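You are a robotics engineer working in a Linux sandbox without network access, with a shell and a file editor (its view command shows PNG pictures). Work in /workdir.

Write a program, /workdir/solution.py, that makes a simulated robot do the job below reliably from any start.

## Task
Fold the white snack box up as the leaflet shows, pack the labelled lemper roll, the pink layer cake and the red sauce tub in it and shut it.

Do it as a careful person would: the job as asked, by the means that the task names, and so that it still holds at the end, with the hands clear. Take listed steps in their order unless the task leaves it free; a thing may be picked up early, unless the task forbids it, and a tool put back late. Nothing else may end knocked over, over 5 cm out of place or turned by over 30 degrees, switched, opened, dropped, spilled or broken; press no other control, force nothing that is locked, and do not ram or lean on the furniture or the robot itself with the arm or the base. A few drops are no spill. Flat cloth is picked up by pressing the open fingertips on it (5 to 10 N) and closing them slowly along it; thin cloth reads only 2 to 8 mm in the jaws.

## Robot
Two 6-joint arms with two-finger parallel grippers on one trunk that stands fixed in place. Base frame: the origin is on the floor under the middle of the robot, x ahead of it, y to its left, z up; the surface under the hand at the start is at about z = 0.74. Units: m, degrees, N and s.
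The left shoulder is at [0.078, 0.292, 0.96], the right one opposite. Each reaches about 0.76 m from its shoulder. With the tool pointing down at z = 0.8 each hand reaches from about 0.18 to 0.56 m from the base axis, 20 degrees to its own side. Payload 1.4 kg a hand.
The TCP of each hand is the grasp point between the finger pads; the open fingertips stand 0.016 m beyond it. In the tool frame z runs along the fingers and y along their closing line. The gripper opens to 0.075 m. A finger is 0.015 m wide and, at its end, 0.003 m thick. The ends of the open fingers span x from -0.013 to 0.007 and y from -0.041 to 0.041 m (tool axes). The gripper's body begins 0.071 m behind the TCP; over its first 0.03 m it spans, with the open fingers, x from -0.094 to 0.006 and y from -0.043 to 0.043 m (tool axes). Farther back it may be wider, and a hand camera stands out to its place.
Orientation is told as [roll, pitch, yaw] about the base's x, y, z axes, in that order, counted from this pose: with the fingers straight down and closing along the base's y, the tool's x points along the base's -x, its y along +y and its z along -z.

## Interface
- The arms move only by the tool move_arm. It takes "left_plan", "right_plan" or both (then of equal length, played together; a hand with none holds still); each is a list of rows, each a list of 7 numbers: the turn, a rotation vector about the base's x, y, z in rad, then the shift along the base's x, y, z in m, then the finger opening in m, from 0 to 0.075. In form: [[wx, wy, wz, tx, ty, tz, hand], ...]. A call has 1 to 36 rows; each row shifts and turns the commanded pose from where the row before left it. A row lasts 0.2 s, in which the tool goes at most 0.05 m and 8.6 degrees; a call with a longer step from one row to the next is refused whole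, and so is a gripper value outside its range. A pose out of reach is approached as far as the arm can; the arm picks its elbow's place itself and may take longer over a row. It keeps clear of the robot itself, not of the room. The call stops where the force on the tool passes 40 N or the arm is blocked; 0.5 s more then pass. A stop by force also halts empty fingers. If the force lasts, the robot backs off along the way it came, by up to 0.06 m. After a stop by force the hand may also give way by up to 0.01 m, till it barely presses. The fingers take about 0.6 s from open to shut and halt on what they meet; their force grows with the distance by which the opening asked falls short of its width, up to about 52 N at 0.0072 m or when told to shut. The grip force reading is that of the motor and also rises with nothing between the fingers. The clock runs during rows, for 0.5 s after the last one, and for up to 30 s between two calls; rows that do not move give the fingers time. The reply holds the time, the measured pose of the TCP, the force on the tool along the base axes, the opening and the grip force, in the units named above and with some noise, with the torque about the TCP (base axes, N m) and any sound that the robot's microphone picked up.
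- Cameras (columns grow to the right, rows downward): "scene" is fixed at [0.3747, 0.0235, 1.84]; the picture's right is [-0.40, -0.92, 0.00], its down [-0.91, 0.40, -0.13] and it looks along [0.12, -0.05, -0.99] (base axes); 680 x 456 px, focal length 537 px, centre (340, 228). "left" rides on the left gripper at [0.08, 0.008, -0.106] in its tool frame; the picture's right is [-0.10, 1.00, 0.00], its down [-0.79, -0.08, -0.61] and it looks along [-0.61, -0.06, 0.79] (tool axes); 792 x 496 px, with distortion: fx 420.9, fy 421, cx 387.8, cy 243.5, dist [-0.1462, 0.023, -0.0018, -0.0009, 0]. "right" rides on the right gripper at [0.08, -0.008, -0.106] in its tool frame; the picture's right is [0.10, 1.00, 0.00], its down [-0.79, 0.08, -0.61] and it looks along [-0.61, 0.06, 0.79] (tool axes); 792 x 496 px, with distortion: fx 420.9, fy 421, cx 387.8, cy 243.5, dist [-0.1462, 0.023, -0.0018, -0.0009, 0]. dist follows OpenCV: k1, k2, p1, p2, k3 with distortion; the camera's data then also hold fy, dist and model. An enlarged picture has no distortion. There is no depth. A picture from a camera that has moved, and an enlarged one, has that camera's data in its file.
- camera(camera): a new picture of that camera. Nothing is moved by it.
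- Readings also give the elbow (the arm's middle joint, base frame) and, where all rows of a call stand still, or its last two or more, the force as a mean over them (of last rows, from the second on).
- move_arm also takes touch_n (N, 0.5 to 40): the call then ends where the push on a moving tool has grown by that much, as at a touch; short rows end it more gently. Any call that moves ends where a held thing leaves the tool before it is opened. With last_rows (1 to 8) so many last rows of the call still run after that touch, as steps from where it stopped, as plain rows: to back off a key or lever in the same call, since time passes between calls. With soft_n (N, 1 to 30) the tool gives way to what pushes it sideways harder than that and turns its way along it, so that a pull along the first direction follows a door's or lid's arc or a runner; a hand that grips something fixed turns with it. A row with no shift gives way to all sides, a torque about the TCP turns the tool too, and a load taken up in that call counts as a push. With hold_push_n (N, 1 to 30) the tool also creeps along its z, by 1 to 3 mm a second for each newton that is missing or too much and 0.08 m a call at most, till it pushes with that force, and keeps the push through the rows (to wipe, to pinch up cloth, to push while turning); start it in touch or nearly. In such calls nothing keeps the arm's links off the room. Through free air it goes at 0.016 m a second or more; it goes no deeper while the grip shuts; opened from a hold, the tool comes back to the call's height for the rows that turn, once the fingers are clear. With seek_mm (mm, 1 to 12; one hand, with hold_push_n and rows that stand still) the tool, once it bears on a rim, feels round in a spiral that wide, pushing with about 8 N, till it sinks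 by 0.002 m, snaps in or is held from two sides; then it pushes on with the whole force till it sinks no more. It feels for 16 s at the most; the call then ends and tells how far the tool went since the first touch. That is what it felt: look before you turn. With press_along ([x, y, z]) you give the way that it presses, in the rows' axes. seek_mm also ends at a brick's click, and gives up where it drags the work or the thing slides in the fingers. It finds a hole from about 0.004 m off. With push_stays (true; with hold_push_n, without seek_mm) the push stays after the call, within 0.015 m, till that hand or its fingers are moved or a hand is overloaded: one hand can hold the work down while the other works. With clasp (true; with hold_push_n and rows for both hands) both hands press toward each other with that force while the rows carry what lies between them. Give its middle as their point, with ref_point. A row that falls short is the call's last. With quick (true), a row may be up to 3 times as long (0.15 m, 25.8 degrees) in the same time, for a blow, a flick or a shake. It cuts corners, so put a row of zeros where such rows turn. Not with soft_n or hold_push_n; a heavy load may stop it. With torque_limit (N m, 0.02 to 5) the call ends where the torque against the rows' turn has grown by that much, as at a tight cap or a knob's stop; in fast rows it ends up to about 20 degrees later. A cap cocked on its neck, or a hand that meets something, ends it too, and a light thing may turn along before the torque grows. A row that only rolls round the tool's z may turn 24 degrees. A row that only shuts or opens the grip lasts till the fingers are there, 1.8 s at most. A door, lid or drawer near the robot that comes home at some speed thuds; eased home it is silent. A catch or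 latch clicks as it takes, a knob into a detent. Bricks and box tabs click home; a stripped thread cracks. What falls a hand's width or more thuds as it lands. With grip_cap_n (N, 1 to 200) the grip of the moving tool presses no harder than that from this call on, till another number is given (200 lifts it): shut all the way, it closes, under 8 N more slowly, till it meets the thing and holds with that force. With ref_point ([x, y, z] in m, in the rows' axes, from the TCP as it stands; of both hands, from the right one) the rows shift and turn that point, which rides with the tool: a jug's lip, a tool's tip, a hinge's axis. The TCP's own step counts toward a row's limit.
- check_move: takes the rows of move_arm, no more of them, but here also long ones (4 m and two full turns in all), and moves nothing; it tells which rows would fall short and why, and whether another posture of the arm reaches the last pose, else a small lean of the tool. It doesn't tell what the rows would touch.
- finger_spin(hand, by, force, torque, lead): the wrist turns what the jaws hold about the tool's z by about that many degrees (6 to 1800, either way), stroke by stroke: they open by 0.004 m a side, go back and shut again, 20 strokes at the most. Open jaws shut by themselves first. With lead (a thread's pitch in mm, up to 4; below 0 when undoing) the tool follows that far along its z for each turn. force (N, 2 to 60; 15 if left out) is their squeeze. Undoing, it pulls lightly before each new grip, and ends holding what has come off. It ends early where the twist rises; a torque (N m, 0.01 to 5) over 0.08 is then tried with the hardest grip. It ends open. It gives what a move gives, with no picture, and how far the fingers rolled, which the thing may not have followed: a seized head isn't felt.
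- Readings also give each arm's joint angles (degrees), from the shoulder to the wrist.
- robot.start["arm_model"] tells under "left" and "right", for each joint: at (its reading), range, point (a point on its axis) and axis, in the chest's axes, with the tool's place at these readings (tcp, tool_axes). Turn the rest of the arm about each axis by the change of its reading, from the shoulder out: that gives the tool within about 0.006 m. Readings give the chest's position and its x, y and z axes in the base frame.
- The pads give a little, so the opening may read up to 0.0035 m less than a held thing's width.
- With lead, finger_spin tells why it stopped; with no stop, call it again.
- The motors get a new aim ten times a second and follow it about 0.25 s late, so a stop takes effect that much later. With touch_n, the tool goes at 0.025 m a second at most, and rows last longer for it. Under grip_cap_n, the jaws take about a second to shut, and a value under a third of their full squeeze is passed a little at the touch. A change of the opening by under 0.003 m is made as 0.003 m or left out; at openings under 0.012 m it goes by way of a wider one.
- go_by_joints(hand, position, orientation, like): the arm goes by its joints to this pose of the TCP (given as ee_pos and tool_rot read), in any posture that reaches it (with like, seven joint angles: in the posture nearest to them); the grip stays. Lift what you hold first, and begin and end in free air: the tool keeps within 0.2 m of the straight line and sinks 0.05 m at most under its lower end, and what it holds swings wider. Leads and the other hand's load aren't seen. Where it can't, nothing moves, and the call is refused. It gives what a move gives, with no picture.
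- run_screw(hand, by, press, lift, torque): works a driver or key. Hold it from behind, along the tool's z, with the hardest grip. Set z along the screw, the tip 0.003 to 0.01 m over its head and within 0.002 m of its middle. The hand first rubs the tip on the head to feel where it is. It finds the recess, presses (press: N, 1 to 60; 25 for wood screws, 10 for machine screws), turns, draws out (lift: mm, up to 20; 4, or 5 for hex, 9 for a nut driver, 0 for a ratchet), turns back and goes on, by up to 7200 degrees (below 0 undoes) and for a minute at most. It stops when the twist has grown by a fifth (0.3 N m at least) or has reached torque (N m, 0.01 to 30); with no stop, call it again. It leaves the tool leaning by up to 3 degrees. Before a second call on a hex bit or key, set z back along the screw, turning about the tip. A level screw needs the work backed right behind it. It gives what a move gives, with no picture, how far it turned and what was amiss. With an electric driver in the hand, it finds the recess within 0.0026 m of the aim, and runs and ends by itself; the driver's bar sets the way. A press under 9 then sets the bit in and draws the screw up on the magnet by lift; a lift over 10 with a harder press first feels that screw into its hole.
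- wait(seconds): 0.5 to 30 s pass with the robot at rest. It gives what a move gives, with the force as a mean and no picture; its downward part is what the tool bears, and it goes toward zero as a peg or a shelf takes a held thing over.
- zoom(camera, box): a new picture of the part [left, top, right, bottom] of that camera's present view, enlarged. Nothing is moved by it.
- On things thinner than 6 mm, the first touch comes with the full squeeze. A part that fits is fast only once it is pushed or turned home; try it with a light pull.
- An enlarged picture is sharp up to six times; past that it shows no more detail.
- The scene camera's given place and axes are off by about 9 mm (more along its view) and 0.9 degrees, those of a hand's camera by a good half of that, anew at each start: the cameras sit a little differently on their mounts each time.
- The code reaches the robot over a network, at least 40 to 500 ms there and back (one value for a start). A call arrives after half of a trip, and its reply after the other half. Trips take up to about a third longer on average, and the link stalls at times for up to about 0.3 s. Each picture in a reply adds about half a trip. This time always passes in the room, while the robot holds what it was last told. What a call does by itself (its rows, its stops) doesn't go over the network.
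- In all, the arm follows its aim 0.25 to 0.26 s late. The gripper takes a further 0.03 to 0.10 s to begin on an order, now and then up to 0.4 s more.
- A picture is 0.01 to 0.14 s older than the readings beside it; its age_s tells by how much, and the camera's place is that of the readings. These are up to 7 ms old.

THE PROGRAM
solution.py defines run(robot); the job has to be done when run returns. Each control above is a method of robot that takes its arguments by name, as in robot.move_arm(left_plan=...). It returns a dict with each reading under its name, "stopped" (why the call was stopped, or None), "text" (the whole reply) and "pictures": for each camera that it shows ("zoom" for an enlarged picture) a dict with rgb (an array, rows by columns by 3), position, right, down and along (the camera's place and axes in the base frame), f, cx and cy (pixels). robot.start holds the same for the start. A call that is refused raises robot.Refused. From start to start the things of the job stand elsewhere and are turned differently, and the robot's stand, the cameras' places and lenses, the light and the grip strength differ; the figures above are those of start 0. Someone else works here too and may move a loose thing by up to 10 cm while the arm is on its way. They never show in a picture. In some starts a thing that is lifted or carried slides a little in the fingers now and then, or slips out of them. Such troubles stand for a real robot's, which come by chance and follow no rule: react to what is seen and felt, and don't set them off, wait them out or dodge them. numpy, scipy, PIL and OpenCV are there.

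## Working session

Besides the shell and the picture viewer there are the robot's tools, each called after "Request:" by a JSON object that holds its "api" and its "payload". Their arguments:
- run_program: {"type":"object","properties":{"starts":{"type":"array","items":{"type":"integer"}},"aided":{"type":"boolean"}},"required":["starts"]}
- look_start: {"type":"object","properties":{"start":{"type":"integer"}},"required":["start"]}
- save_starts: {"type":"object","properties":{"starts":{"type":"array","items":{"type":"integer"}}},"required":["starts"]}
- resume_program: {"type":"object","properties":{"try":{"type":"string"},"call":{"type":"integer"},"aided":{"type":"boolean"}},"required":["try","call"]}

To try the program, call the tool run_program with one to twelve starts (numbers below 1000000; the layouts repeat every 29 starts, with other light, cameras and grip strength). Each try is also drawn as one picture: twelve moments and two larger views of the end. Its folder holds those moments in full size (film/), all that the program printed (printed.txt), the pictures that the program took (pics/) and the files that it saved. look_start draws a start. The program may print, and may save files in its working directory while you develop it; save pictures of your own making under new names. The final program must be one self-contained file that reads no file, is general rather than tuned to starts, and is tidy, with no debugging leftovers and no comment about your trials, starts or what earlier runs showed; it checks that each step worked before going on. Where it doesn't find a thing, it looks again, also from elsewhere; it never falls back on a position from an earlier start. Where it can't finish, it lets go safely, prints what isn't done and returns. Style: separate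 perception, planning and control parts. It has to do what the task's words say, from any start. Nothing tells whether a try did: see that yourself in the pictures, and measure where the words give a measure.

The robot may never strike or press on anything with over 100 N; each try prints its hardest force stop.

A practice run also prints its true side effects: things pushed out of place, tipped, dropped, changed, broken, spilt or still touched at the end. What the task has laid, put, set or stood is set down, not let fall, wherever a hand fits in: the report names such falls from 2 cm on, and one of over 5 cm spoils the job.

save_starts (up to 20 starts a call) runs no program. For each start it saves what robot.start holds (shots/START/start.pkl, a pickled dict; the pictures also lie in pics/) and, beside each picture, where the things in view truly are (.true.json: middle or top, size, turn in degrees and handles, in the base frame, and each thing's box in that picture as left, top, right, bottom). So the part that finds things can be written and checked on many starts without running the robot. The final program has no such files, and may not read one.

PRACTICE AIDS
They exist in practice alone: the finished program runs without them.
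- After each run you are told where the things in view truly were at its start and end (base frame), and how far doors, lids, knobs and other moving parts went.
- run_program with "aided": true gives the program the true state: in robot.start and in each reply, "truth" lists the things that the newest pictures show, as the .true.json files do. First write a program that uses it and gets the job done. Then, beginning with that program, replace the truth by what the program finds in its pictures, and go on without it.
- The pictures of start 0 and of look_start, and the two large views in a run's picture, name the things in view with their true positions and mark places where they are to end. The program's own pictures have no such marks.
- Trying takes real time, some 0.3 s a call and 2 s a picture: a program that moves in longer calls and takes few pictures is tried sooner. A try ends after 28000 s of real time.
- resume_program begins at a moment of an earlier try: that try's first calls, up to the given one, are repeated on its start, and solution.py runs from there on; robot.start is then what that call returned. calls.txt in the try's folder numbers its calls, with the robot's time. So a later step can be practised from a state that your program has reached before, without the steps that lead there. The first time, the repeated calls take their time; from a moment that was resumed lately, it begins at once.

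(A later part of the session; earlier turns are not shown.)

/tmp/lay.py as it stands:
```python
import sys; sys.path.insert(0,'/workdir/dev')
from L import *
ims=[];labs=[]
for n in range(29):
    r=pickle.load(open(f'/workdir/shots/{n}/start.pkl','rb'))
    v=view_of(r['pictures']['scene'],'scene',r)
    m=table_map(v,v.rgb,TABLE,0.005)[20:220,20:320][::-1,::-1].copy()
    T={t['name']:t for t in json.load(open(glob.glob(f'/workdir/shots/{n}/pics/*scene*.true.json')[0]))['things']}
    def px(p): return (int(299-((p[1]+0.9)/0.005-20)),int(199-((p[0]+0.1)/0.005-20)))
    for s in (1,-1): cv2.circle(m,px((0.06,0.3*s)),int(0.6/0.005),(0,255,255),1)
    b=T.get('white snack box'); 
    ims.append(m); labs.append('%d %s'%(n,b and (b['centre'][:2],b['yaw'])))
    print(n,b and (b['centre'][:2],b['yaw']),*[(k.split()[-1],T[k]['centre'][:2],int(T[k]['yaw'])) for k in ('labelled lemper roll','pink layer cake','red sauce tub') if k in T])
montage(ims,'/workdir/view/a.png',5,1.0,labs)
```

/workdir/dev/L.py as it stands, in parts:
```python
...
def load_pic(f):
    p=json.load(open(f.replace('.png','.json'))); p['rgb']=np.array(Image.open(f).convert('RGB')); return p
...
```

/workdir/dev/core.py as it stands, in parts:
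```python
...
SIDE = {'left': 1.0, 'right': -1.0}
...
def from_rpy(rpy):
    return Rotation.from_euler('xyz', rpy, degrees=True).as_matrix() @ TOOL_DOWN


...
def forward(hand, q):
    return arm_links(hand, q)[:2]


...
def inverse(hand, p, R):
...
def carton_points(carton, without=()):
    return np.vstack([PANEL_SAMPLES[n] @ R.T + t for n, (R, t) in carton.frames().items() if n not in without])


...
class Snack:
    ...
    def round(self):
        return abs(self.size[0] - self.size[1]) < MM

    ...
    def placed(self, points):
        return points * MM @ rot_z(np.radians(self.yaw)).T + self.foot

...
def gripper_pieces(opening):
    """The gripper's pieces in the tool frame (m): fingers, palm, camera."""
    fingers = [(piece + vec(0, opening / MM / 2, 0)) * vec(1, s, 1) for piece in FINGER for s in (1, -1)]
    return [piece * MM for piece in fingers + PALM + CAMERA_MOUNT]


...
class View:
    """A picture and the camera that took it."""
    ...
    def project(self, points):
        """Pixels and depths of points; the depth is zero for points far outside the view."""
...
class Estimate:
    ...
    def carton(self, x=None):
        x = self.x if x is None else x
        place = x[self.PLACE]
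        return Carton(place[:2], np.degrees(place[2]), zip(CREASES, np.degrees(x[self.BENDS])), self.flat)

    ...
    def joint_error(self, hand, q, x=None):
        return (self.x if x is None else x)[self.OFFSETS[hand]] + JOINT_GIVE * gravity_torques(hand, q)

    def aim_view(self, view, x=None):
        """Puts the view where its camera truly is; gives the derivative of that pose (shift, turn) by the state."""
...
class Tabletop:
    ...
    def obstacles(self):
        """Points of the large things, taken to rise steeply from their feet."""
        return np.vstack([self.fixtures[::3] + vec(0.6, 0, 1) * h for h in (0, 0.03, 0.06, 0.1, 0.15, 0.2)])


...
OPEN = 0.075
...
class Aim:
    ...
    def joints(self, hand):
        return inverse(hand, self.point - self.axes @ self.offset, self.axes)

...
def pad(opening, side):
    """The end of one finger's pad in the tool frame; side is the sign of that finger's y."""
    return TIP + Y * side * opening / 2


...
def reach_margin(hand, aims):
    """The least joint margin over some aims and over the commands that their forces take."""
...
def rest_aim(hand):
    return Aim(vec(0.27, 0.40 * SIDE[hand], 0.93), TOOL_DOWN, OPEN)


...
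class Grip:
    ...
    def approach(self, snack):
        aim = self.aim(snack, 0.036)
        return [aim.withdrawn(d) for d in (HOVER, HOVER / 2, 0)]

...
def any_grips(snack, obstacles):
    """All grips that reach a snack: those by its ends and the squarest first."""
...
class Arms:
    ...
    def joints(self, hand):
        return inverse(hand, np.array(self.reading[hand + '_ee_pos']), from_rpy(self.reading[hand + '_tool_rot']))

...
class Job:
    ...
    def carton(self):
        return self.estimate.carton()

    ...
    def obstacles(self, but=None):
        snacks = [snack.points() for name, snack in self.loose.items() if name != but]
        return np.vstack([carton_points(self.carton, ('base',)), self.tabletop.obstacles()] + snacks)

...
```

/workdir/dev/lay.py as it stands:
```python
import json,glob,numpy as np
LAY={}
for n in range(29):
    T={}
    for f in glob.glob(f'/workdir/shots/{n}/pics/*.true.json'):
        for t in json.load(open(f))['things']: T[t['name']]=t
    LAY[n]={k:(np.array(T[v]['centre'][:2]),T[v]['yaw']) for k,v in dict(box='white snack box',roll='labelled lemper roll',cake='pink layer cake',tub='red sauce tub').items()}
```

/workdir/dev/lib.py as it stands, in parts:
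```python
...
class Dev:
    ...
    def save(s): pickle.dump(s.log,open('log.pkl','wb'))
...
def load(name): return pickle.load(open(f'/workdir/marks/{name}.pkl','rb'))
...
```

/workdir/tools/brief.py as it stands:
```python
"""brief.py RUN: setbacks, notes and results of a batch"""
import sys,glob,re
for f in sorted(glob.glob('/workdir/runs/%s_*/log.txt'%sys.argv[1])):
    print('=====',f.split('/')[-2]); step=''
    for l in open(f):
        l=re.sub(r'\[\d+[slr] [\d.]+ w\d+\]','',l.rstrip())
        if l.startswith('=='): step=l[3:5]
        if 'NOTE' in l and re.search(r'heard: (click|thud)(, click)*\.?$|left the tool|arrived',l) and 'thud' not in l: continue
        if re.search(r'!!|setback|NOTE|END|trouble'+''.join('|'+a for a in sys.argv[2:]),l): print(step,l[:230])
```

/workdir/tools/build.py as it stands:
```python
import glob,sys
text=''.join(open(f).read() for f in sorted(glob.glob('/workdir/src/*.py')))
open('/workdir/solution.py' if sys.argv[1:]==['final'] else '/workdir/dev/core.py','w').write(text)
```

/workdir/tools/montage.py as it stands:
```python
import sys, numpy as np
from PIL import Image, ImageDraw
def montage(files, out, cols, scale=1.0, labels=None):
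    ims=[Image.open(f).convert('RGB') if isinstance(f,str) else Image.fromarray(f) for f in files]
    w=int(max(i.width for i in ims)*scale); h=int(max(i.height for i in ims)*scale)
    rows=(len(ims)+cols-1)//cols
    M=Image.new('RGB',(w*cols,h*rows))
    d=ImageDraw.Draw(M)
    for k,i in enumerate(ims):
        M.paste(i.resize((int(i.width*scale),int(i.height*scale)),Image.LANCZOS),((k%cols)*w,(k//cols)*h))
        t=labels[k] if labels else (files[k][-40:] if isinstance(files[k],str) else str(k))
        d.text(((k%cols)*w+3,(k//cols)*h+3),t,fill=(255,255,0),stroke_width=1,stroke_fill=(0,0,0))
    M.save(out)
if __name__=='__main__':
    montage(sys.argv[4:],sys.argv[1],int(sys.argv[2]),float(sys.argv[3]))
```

```bash
cd /workdir; ls runs/104_start169/pics | grep png | sed -n 20,34p | tr '\n' ' '; cat tools/plans.py; cat > /tmp/far.py <<'E'
import sys; sys.path.insert(0,'/workdir/dev')
from L import *
m=pickle.load(open('/workdir/runs/104_start169/0.pkl','rb')); J=m['J']
s=J.loose['layer cake']; print(s.foot,s.yaw)
for g in list(any_grips(s,J.obstacles(but=s.name)))[:14]: print(vars(g),round(reach_margin(g.hand,g.approach(s))))
E
python3 /tmp/far.py
```

```text
038_scene.png 039_zoom.png 040_zoom.png 042_left.png 045_left.png 053_left.png 056_left.png 062_zoom.png 063_scene.png 064_zoom.png 065_zoom.png 067_left.png 070_left.png 077_left.png 078_left.png import sys; sys.path.insert(0,'/workdir/dev')
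from L import *
from lay import LAY
ims=[]
def formed(C): 
    return C.bent({**{c:90 for c in CREASES if c not in('lid','flap',('wing',1),('wing',-1))},'front':88,'back':89})
import os
SEED=int(os.environ.get('SEED',0)); rng=np.random.default_rng(SEED)
def jog(p,T=None):
    while SEED:
        a=rng.uniform(0,6.28); q=np.array(p[:2])+rng.uniform(.04,.1)*vec(np.cos(a),np.sin(a))
        if T.inset(vec(*q,TABLE))>0.04: return q
    return np.array(p[:2])
for n in map(int,sys.argv[1:]) if sys.argv[1:] else range(29):
    rng=np.random.default_rng([SEED,n]); r=pickle.load(open(f'/workdir/shots/{n}/start.pkl','rb')); E=Estimate(); t0=time.time()
    v=view_of(r['pictures']['scene'],'scene',r); hid=E.robot_cover(v); C0,sc=find_carton(v,hid,Carton((0.45,0),LAY[n]['box'][1]),[0]); C=Carton(*LAY[n]['box']); v.place=v.place+C.centre-C0.centre
    p=v.project(carton_points(C))[0]; p=p[v.inside(p)].round().astype(int); p=p[~hid[p[:,1],p[:,0]]]; white=np.median(v.rgb[p[:,1],p[:,0]],0)+4
    t=tint_masks(v,white); T=Tabletop(); T.add(v,t,hid)
    pts=cv2.findNonZero(cv2.morphologyEx(T.bare.astype(np.uint8),cv2.MORPH_OPEN,round_kernel(4))); x,y,w,h=cv2.boundingRect(pts); R=np.zeros_like(T.bare); R[y:y+h,x:x+w]=1; T.bare=T.bare|(R&~T.covered); T.conclude(C)
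    if SEED%2: C=Carton(jog(C.centre,T),C.yaw)
    S=[s.at((*(LAY[n][k][0] if SEED%2 else jog(LAY[n][k][0],T)),TABLE),LAY[n][k][1]) for k,s in zip(('roll','cake','tub'),SNACKS)]
    if sys.argv[1:]: print("fix",T.fixtures.min(0),T.fixtures.max(0),len(T.fixtures),T.fixtures[T.fixtures[:,0]<.6][::20])
    side=1 if cosd(C.yaw)<0 else -1; B=Bench(side,T.overrun(Bench(side,0).flat)); sw=swept_points(C,B,T); out='side %d back %.0f'%(side,450-B.flat.centre[0]*1e3)
    m=np.dstack([T.bare*90+(T.extent>0)*60,(T.extent>0)*100,T.covered*80]).astype(np.uint8); m[T.cells(sw)]=(200,200,120); m[T.cells(T.fixtures)]=255
    for i in range(3):
        others=S[:i]+S[i+1:]; obs=np.vstack([carton_points(C),T.obstacles()]+[o.points() for o in others]); m[T.cells(S[i].points())]=(255,0,0)
        if crowding(S[i].foot,sw,[])>0.008 or not next(packing_grips(S[i],obs),None):
            P=plan_parking(S[i],others,sw,T,obs)
            if P: g=P[0]; S[i]=P[1][-1]; out+=' | %d:%s h%d l%d t%d z%.0f crowd%.0f'%(i,g.hand[0],g.heading,g.lean,g.tilt,(P[1][1].foot[2]-TABLE)*1e3,crowding(S[i].foot,sw,others)*1e3); m[T.cells(S[i].points())]=(0,255,0)
            else: out+=' | %d:NONE at %s %d grips %d'%(i,S[i].foot[:2],S[i].yaw,len(list(islice(any_grips(S[i],obs),12))))
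    t1=time.time(); out+=' | slide'
    for k in range(8):
        if C.near(B.flat,0.014,4): break
        W=plan_slide_way(C,C.towards(B.flat,1/FOLLOWS),T); A=plan_slide(W,T)
        if A is None:
            W=plan_slide_way(C,Carton(W[-1].centre,C.yaw),T); out+=' drag'
            try: A=plan_drag(W,T)
            except Setback: out+=' FAIL'; break
        c=max(map(len,A.values())); out+=' %d/%d'%(c,len(W)); C=C.towards(W[c-1],FOLLOWS)
    t2=time.time(); F=formed(WORK_PLACE); out+=' | pack'
    for i in range(3):
        obs=np.vstack([carton_points(F,('base',)),T.obstacles()]+[o.points() for o in S[i+1:]]); P=plan_packing(S[i],F,obs)
        if not P:
            Q=plan_parking(S[i],S[i+1:],carton_points(F),T,obs); out+=' aside'
            if Q: S[i]=Q[1][-1]; P=plan_packing(S[i],F,obs)
        out+=' NONE' if not P else ' %s%d'%(P[0].hand[0],P[0].lean)+('' if P[1][2].foot[1]!=S[i].foot[1] else 'D')
        if P: S[i]=P[1][-1]
        elif sys.argv[1:]:
            print('  snack',i,S[i].foot,S[i].yaw,[(g.hand[0],round(g.heading),g.lean) for g,_ in packing_grips(S[i],obs)][:8])
            for g,(x,y,hd) in islice(packing_grips(S[i],obs),1):
                yaw=F.yaw+hd-g.heading; k=S[i]; b=k.at(F.at(-165*SIDE[g.hand],-25),yaw)
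                st=[k,lifted(k,0.048),lifted(b,0.048),lifted(b,0.08),k.at(F.at(x,y-20,80),yaw),k.at(F.at(x,y-8,40),yaw),k.at(F.at(x,y,3),yaw)]
                for c,a in g.carry(st): print('    ',F.local(c.foot).round(),round(reach_margin(g.hand,[a])),round(xmin(g.hand,a)),round(1e3*room(g.hand,a.joints(g.hand),a.opening,obs)),round(1e3*gap([c.placed(c.body)],obs)),nearest(g.hand,a,F,('base',)))
            for sl in SLOTS[S[i].name][:1]:
                a=Grip('left',0,*sl[3:]).approach(S[i])[-1]; print('   tip height',(np.vstack(gripper_pieces(a.opening))@a.axes.T+a.point-a.axes@a.offset)[:,2].min()-TABLE)
    print(n,out,'%.0f/%.0f/%.0fs'%(t1-t0,t2-t1,time.time()-t2),flush=True); ims.append(m[::-1,::-1][30:230,30:400].copy())

[0.693 0.006 0.74 ] 129.59999999999997
{'hand': 'right', 'heading': 165, 'lean': 49, 'tilt': 0, 'short': np.float64(0.015)} 12
{'hand': 'right', 'heading': 180, 'lean': 49, 'tilt': 0, 'short': np.float64(0.0255)} 17
{'hand': 'right', 'heading': 165, 'lean': 49, 'tilt': 0, 'short': np.float64(0.0255)} 22
{'hand': 'right', 'heading': 150, 'lean': 49, 'tilt': 0, 'short': np.float64(0.0255)} 15
```

```bash
cd /workdir; rm -f view/a.png; P=runs/104_start169/pics; python3 tools/montage.py view/a.png 2 0.9 $P/063_scene.png $P/067_left.png $P/070_left.png $P/077_left.png; python3 tools/brief.py 103 "cake at" | sed -n '/start169/,/start89/p' | head -12
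```

```text
===== 103_start169
0  #29 snacks [0.72, 0.8, 0.97] roll at [509 155] err(12,-22,-2) z0 tilt0 cake at [685  34] err(7,-28,2) z0 tilt0  tub at [ 491 -540] err(-15,-18,0) z0 tilt0 open [75.0, 75.0]
1  !! pick:2059 < move:2104 < move_aside:2136 < park:2129
1  #38 setback: the lemper roll is not where it was r(99,-221,190)F(-0,-0,0)o75 box d(-16,8,2) |
1  #61 snacks [0.88] cake at [685  34] err(6,-28,-1) z0 tilt0 open [75.0, 75.0]
1  #65 seen 0.59 cake at [685  34] err(2,-24,-0) z0 tilt0 open [75.0, 75.0]
1  #67 gripped cake at [689  34] err(0,-26,4) z0 tilt0 open [54.0, 75.0]
1  #72 trouble open [54.0, 75.0]
1  !! check_grip:2076 < carry:2083 < move:2108 < move_aside:2136 < park:2129
1  #75 setback: the layer cake is not in the fingers r(98,-222,189)F(-0,0,1)o75 box d(-16,8,2) |
1  #80 snacks [0.87] cake at [689  34] err(6,-28,-2) z0 tilt0 open [75.0, 75.0]
1  #85 seen 0.50 cake at [689  34] err(-3,-28,-4) z0 tilt0 open [75.0, 68.0]
```

View /workdir/view/a.png

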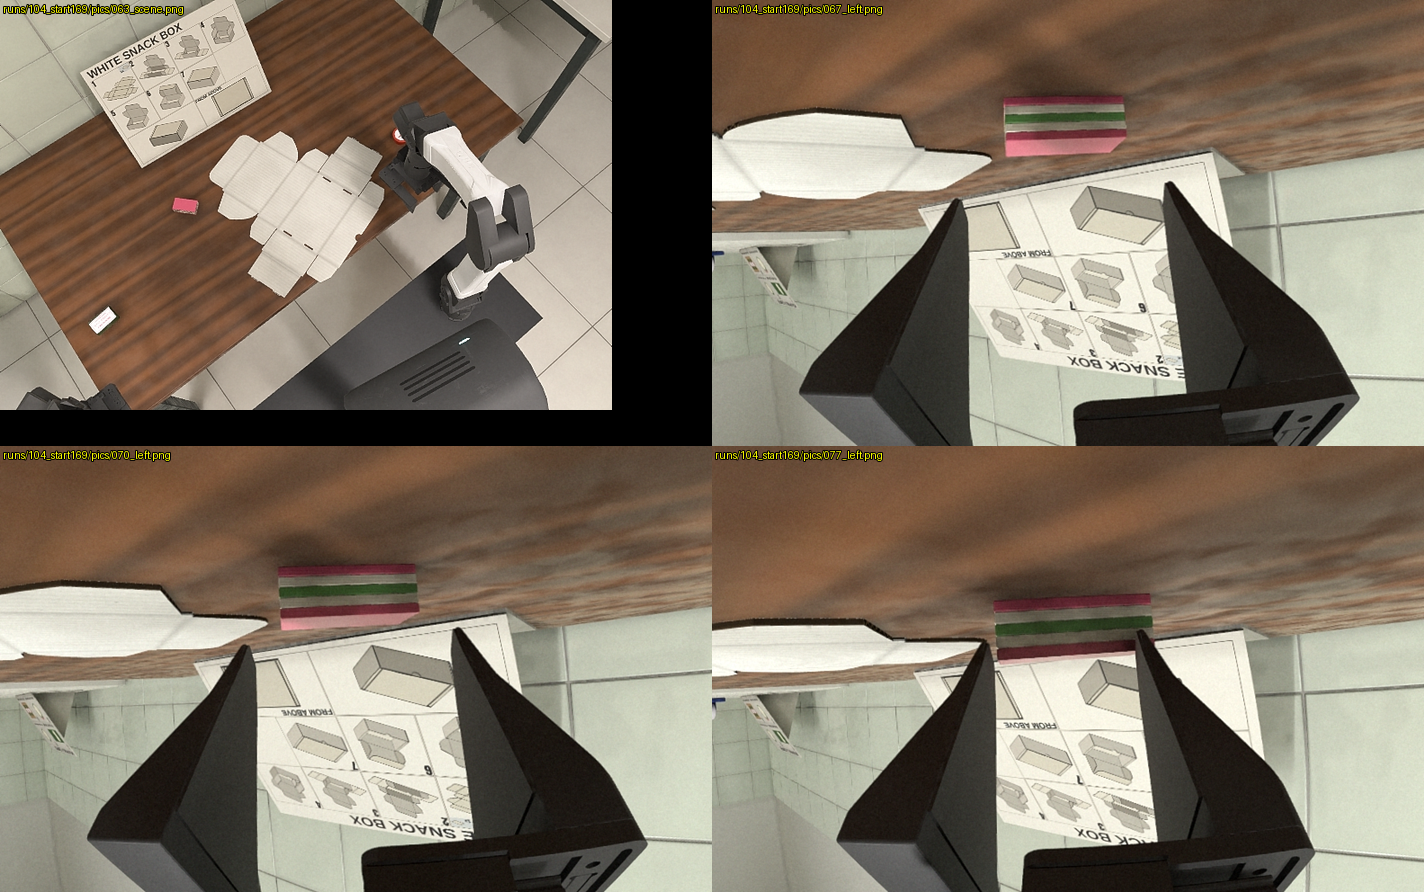

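```bash
cd /workdir; cat runs/104_start169/pics/077_left.json | head -50 | tr -d '\n ' | cut -c1-900; echo; sed -n '/^FINGER/,/^def arm_pieces/p' src/b_model.py; cat dev/fit0.py | head -40
```

```text
{"position":[0.5864,0.1347,0.7734],"right":[0.6752,0.7282,0.1171],"down":[-0.0076,-0.1519,0.9884],"along":[0.7376,-0.6682,-0.0971],"f":420.9,"cx":387.8,"cy":243.5,"fy":421.0,"dist":[-0.1462,0.023,-0.0018,-0.0009,0],"model":"radial","age_s":0.027}

FINGER = [np.array([(5, 0, 16), (-8, 0, 15), (6, 3, 15), (-8, 3, 15), (11, 0, -58), (11, 22, -58), (-59, 0, -58), (-59, 16, -58)], float),
          np.array([(11, 0, -58), (11, 22, -58), (-59, 0, -58), (-59, 16, -58), (12, 0, -72), (12, 23, -72), (-90, 0, -72), (-90, 16, -72)], float)]
PALM = [cuboid((-94, 6), (-50, 50), (-95, -71)), rod(vec(-44, 0, -90), vec(-44, 0, -140), 34)]
CAMERA_MOUNT = [rod(vec(-20, 0, -125), vec(85, 0, -118), 7), cuboid((72, 106), (-24, 24), (-136, -102))]


def gripper_pieces(opening):
    """The gripper's pieces in the tool frame (m): fingers, palm, camera."""
    fingers = [(piece + vec(0, opening / MM / 2, 0)) * vec(1, s, 1) for piece in FINGER for s in (1, -1)]
    return [piece * MM for piece in fingers + PALM + CAMERA_MOUNT]


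def slider_piece(opening, hand):
    """The plate that carries one finger and reaches across the hand camera's view."""
    ends = (vec(-38, 24) + opening / MM / 2) * SIDE[hand]
    return cuboid((-20, 12), ends, (-80, -66)) * MM


def arm_pieces(hand, q):
def draw_fit(view, f, hidden=None, scale=1):
    im = cv2.resize(view.rgb, None, fx=scale, fy=scale, interpolation=cv2.INTER_CUBIC).copy()
    if hidden is not None:
        cs,_=cv2.findContours(hidden.astype(np.uint8),cv2.RETR_LIST,cv2.CHAIN_APPROX_NONE)
        cv2.drawContours(im,[c*scale for c in cs],-1,(0,160,255),1)
    if f is not None:
        for p, g in zip(f.pixels, f.found):
            cv2.circle(im, tuple((((p + 0.5) * scale - 0.5) * 16).round().astype(int)), 20, (0, 220, 0) if g > 0.4 else (255, 0, 0), -1, cv2.LINE_AA, 4)
    return im
def view_of(pic,cam,r):
    return View(pic,cam,{h:inverse(h,np.array(r[h+'_ee_pos']),from_rpy(r[h+'_tool_rot'])) for h in HANDS},{h:r[h+'_opening'] for h in HANDS})
def between(A,B,t): return Carton(A.centre+(B.centre-A.centre)*t,A.yaw+wrap(B.yaw-A.yaw)*t,{k:v+(B.bends[k]-v)*t for k,v in A.bends.items()},A.flat)
```

```bash
cd /workdir; cat > /tmp/far2.py <<'E'
import sys; sys.path.insert(0,'/workdir/dev')
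from L import *
from scipy.optimize import least_squares
m=pickle.load(open('/workdir/runs/104_start169/0.pkl','rb')); J=m['J']; E=J.estimate
print('offsets',np.degrees(E.x[18:30]),'mount',E.x[:6])
def joints_of(p,hand):
    s=SIDE[hand]; Rc=np.column_stack([p['right'],p['down'],p['along']]); Rt=np.column_stack([(-0.10*s,1,0),(-.79,-.08*s,-.61),(-.61,-.06*s,.79)])
    p0=json.load(open('/workdir/runs/104_start169/pics/000_%s.json'%hand)); st=m['start']; R0=from_rpy(st[hand+'_tool_rot']); t0=np.array(st[hand+'_ee_pos'])
    Rt=R0.T@np.column_stack([p0['right'],p0['down'],p0['along']]); o=(np.array(p0['position'])-t0)@R0
    R=Rc@np.linalg.inv(Rt); u,_,vt=np.linalg.svd(R); R=u@vt
    return inverse(hand,np.array(p['position'])-R@o,R)
ims=[]
for n,o in (('067',.075),('070',.075),('077',.0537)):
    p=load_pic('/workdir/runs/104_start169/pics/%s_left.png'%n); q=joints_of(p,'left'); v=View(p,'left',{'left':q,'right':rest_aim('right').joints('right')},{'left':o,'right':OPEN}); E.aim_view(v)
    P,R=forward('left',q+E.joint_error('left',q)); tips=[P+R@pad(o,s) for s in (1,-1)]
    print(n,'q',np.degrees(q).round(1),'cam',v.place,'tips',tips[0],tips[1],'lowest cam piece',(gripper_pieces(o)[-1]@R.T+P)[:,2].min())
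    im=v.rgb.copy(); s=J.loose['layer cake']
    for pt in v.project(s.placed(s.body))[0]: cv2.circle(im,tuple(pt.round().astype(int)),3,(0,255,0),-1)
    for pt in v.project(np.array(tips))[0]: cv2.circle(im,tuple(pt.round().astype(int)),3,(0,255,255),-1)
    for pt in v.project(carton_points(E.carton()))[0][::2]: cv2.circle(im,tuple(np.clip(pt,-999,999).round().astype(int)),1,(0,0,255),-1)
    ims.append(im[60:330,:620])
Image.fromarray(np.vstack(ims)).save('/workdir/view/a.png')
E
rm -f view/a.png; python3 /tmp/far2.py
```

```text
offsets [ 2.487 -0.515 -0.05  -4.083  0.757  5.195 -1.928  0.83  -1.628  2.461  1.802 -0.052] mount [-0.    -0.001  0.006 -0.002  0.002  0.001]
067 q [ 19.   60.6  64.3  10.8  78.2 -15.3] cam [0.539 0.128 0.81 ] tips [0.671 0.069 0.795] [0.626 0.009 0.794] lowest cam piece 0.7922302346049793
070 q [ 19.7  68.3  54.   12.1  79.1 -14.1] cam [0.557 0.113 0.789] tips [0.689 0.056 0.776] [ 0.646 -0.005  0.776] lowest cam piece 0.7709053412265556
077 q [ 20.1  83.4  28.1  22.6  78.  -15. ] cam [0.583 0.098 0.768] tips [0.708 0.028 0.756] [ 0.675 -0.015  0.756] lowest cam piece 0.7494787147638905
```

View /workdir/view/a.png

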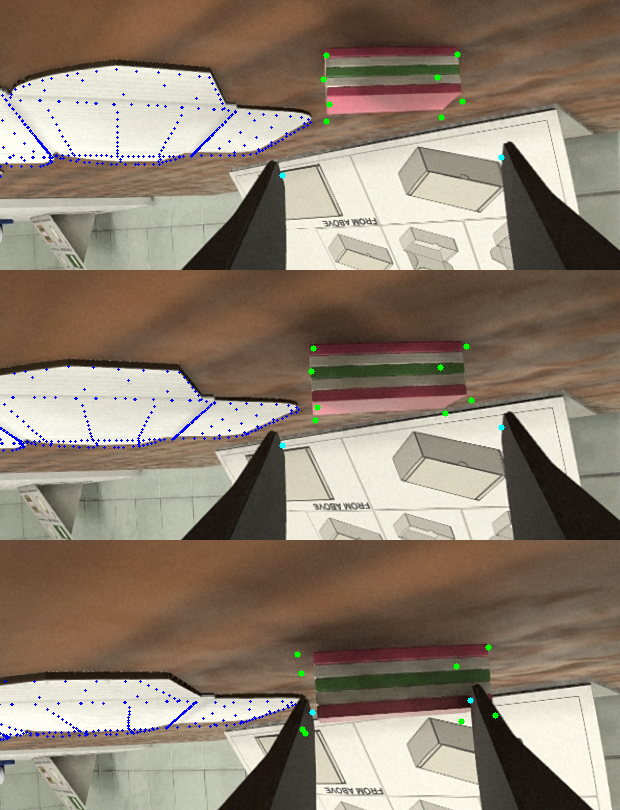

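```bash
cd /workdir; sed -n '/^== 11/,/^== 14/p' runs/103_start114/log.txt | cut -c1-230; echo; grep -n -B3 -A6 "thud" runs/103_start148/log.txt | cut -c1-200 | head -40
```

```text
== 11 pack the lemper roll
[63s 0.74 w241]#218 looked box d(-8,-4,2) | o+=89.6 r+=89.2 r-=90.7
#219 snacks [0.75] roll at [354 286] err(12,-7,-2) z0 tilt0 open [74.9, 74.9]
#221 seen 0.66 open [74.9, 74.9]
#223 seen 0.67 roll at [354 286] err(13,-5,-10) z0 tilt0 open [74.9, 74.9]
#225 gripped roll at [358 285] err(10,-1,-2) z0 tilt0 open [55.5, 74.9]
#226 has force 1.8 share 0.54 open [55.5, 74.9]
#228 has force 1.8 share 0.57 roll at [405 169] err(-37,115,44) z94 tilt0 open [55.5, 74.9]
[64s 0.76 w248]#231 has force 1.7 share 0.55 roll at [441  29] err(-73,255,45) z97 tilt1 open [55.5, 74.9]
[65s 0.77 w158]#234 has force 2.8 share 0.00 roll at [459  28] err(-91,256,45) z3 tilt0 open [55.5, 74.9]
#235 set down roll at [460  28] err(-92,256,45) z3 tilt0 open [55.5, 74.9]
[66s 0.76 w251]#238 looked box d(-8,-4,2) | 
#244 snacks [0.54] roll at [460  27] err(-8,-20,5) z3 tilt0 open [74.9, 74.9]
MARK 11 call 244 t=474
== 12 pack the layer cake
[67s 0.75 w252]#245 looked box d(-8,-4,2) | 
#246 snacks [0.87] cake at [559 336] err(13,-13,-2) z0 tilt0 open [74.9, 74.9]
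#248 seen 0.86 open [74.9, 74.9]
#250 seen 0.84 cake at [559 336] err(13,-11,-3) z0 tilt0 open [74.9, 74.9]
#252 gripped cake at [560 334] err(12,-8,-2) z0 tilt0 open [57.4, 74.9]
#253 has force 1.8 share 0.62 open [57.4, 74.9]
#255 has force 1.3 share 0.63 cake at [406 167] err(166,159,-1) z96 tilt1 roll at [460  20] err(-8,-13,5) z3 tilt0 open [57.4, 74.9]
[68s 0.74 w251]#256 trouble open [57.4, 74.9]
#258 has force 1.4 share 0.63 open [57.4, 74.9]
#260 has force 1.3 share 0.63 cake at [559 334] err(13,-8,-2) z0 tilt0 open [57.4, 74.9]
#261 set down open [57.4, 74.9]
!! confirm_box:1997 < move:2110 < pack:2165 < <lambda>:2481
#262 setback: the box is not where it was box d(-8,-2,2) | back=89.4 w-=-0.2
Trying again, for the box is not where it was.
[69s 0.75 w251]#265 looked box d(-8,-3,2) | 
#266 snacks [0.87] cake at [560 334] err(11,-14,-2) z0 tilt0 open [74.9, 74.9]
#268 seen 0.86 open [74.9, 74.9]
#270 seen 0.84 cake at [560 334] err(12,-13,-3) z0 tilt0 open [74.9, 74.9]
#272 gripped cake at [560 331] err(12,-10,-2) z0 tilt0 open [57.4, 74.9]
#273 has force 1.3 share 0.58 open [57.4, 74.9]
  NOTE 274 stopped in row 22 (left hand): the held thing left the tool; the commanded pose is now the measured one
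#275 has force 0.1 share 0.22 cake at [406 162] err(166,159,3) z0 tilt0 roll at [460  16] err(-8,-9,6) z3 tilt0 open [54.3, 74.9]
#278 has force 0.0 share 0.00 open [54.3, 74.9]
#279 trouble open [54.3, 74.9]
#281 has force 0.1 share 0.00 open [54.3, 74.9]
!! check_grip:2076 < carry:2083 < move:2108 < pack:2165 < <lambda>:2481
#282 setback: the layer cake is not in the fingers l(-165,-25,114)F(-0,-0,1)o54 box d(-2,-3,1) | w-=0.6
Trying again, for the layer cake is not in the fingers.
[70s 0.74 w247]#286 looked box d(-7,-3,1) | 
#288 snacks [0.88] cake at [406 162] err(9,-8,-0) z0 tilt0 open [74.5, 74.9]
#290 seen 0.87 open [74.5, 74.9]
#292 seen 0.82 cake at [406 162] err(6,-6,-2) z0 tilt0 open [74.5, 74.9]
  NOTE 294 stopped in row 5 (left hand): the held thing left the tool; the commanded pose is now the measured one
#295 gripped cake at [407 163] err(6,-7,-2) z0 tilt0 open [55.1, 74.9]
#296 has force 2.8 share 0.60 open [55.1, 74.9]
#298 has force 2.4 share 0.60 cake at [407 159] err(6,-3,-6) z94 tilt1 open [55.1, 74.9]
[71s 0.74 w248]#301 has force 2.5 share 0.62 cake at [396  18] err(17,138,-6) z98 tilt0 open [55.1, 74.9]
[72s 0.79 w170]#304 has force 2.7 share 0.00 cake at [415  16] err(-2,140,-6) z3 tilt0 open [55.1, 74.9]
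#305 set down open [55.1, 74.9]
[73s 0.75 w249]#309 looked box d(-7,-3,1) | 
#310 snacks [0.95] cake at [415  16] err(6,-7,-2) z3 tilt0 open [74.9, 74.9]
MARK 12 call 310 t=568
== 13 pack the sauce tub
[74s 0.75 w249]#311 looked box d(-7,-3,1) | 
#312 snacks [0.95]  tub at [ 527 -486] err(-11,-9,0) z0 tilt0 open [74.9, 74.9]
#315 seen 0.92 open [74.9, 74.9]
#317 seen 0.88  tub at [ 527 -486] err(-13,-15,0) z0 tilt0 open [74.9, 74.9]
#319 gripped  tub at [ 527 -486] err(-13,-17,0) z0 tilt0 open [74.9, 45.6]
#320 has force 5.0 share 0.59 open [74.9, 45.6]
#322 has force 4.8 share 0.60  tub at [ 411 -173] err(103,-330,0) z93 tilt1 open [74.9, 45.6]
[75s 0.75 w207]#325 has force 4.7 share 0.59  tub at [421 -58] err(93,-445,0) z98 tilt1 open [74.9, 45.6]
[76s 0.79 w160]#328 has force 5.0 share 0.00  tub at [439 -54] err(75,-449,0) z3 tilt1 roll at [461  16] err(-9,-9,6) z3 tilt0 cake at [416  16] err(5,-7,-2) z3 tilt0 open [74.9, 45.6]
#329 set down open [74.9, 45.6]
[77s 0.75 w250]#332 looked box d(-8,-4,2) | lid=-1.4?
#333 snacks [0.73]  tub at [441 -54] err(2,-8,0) z3 tilt0 roll at [462  16] err(-10,-9,6) z3 tilt0 cake at [418  16] err(3,-7,-3) z3 tilt0 open [74.9, 74.9]
MARK 13 call 333 t=602
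== 14 bend the tuck flap
```

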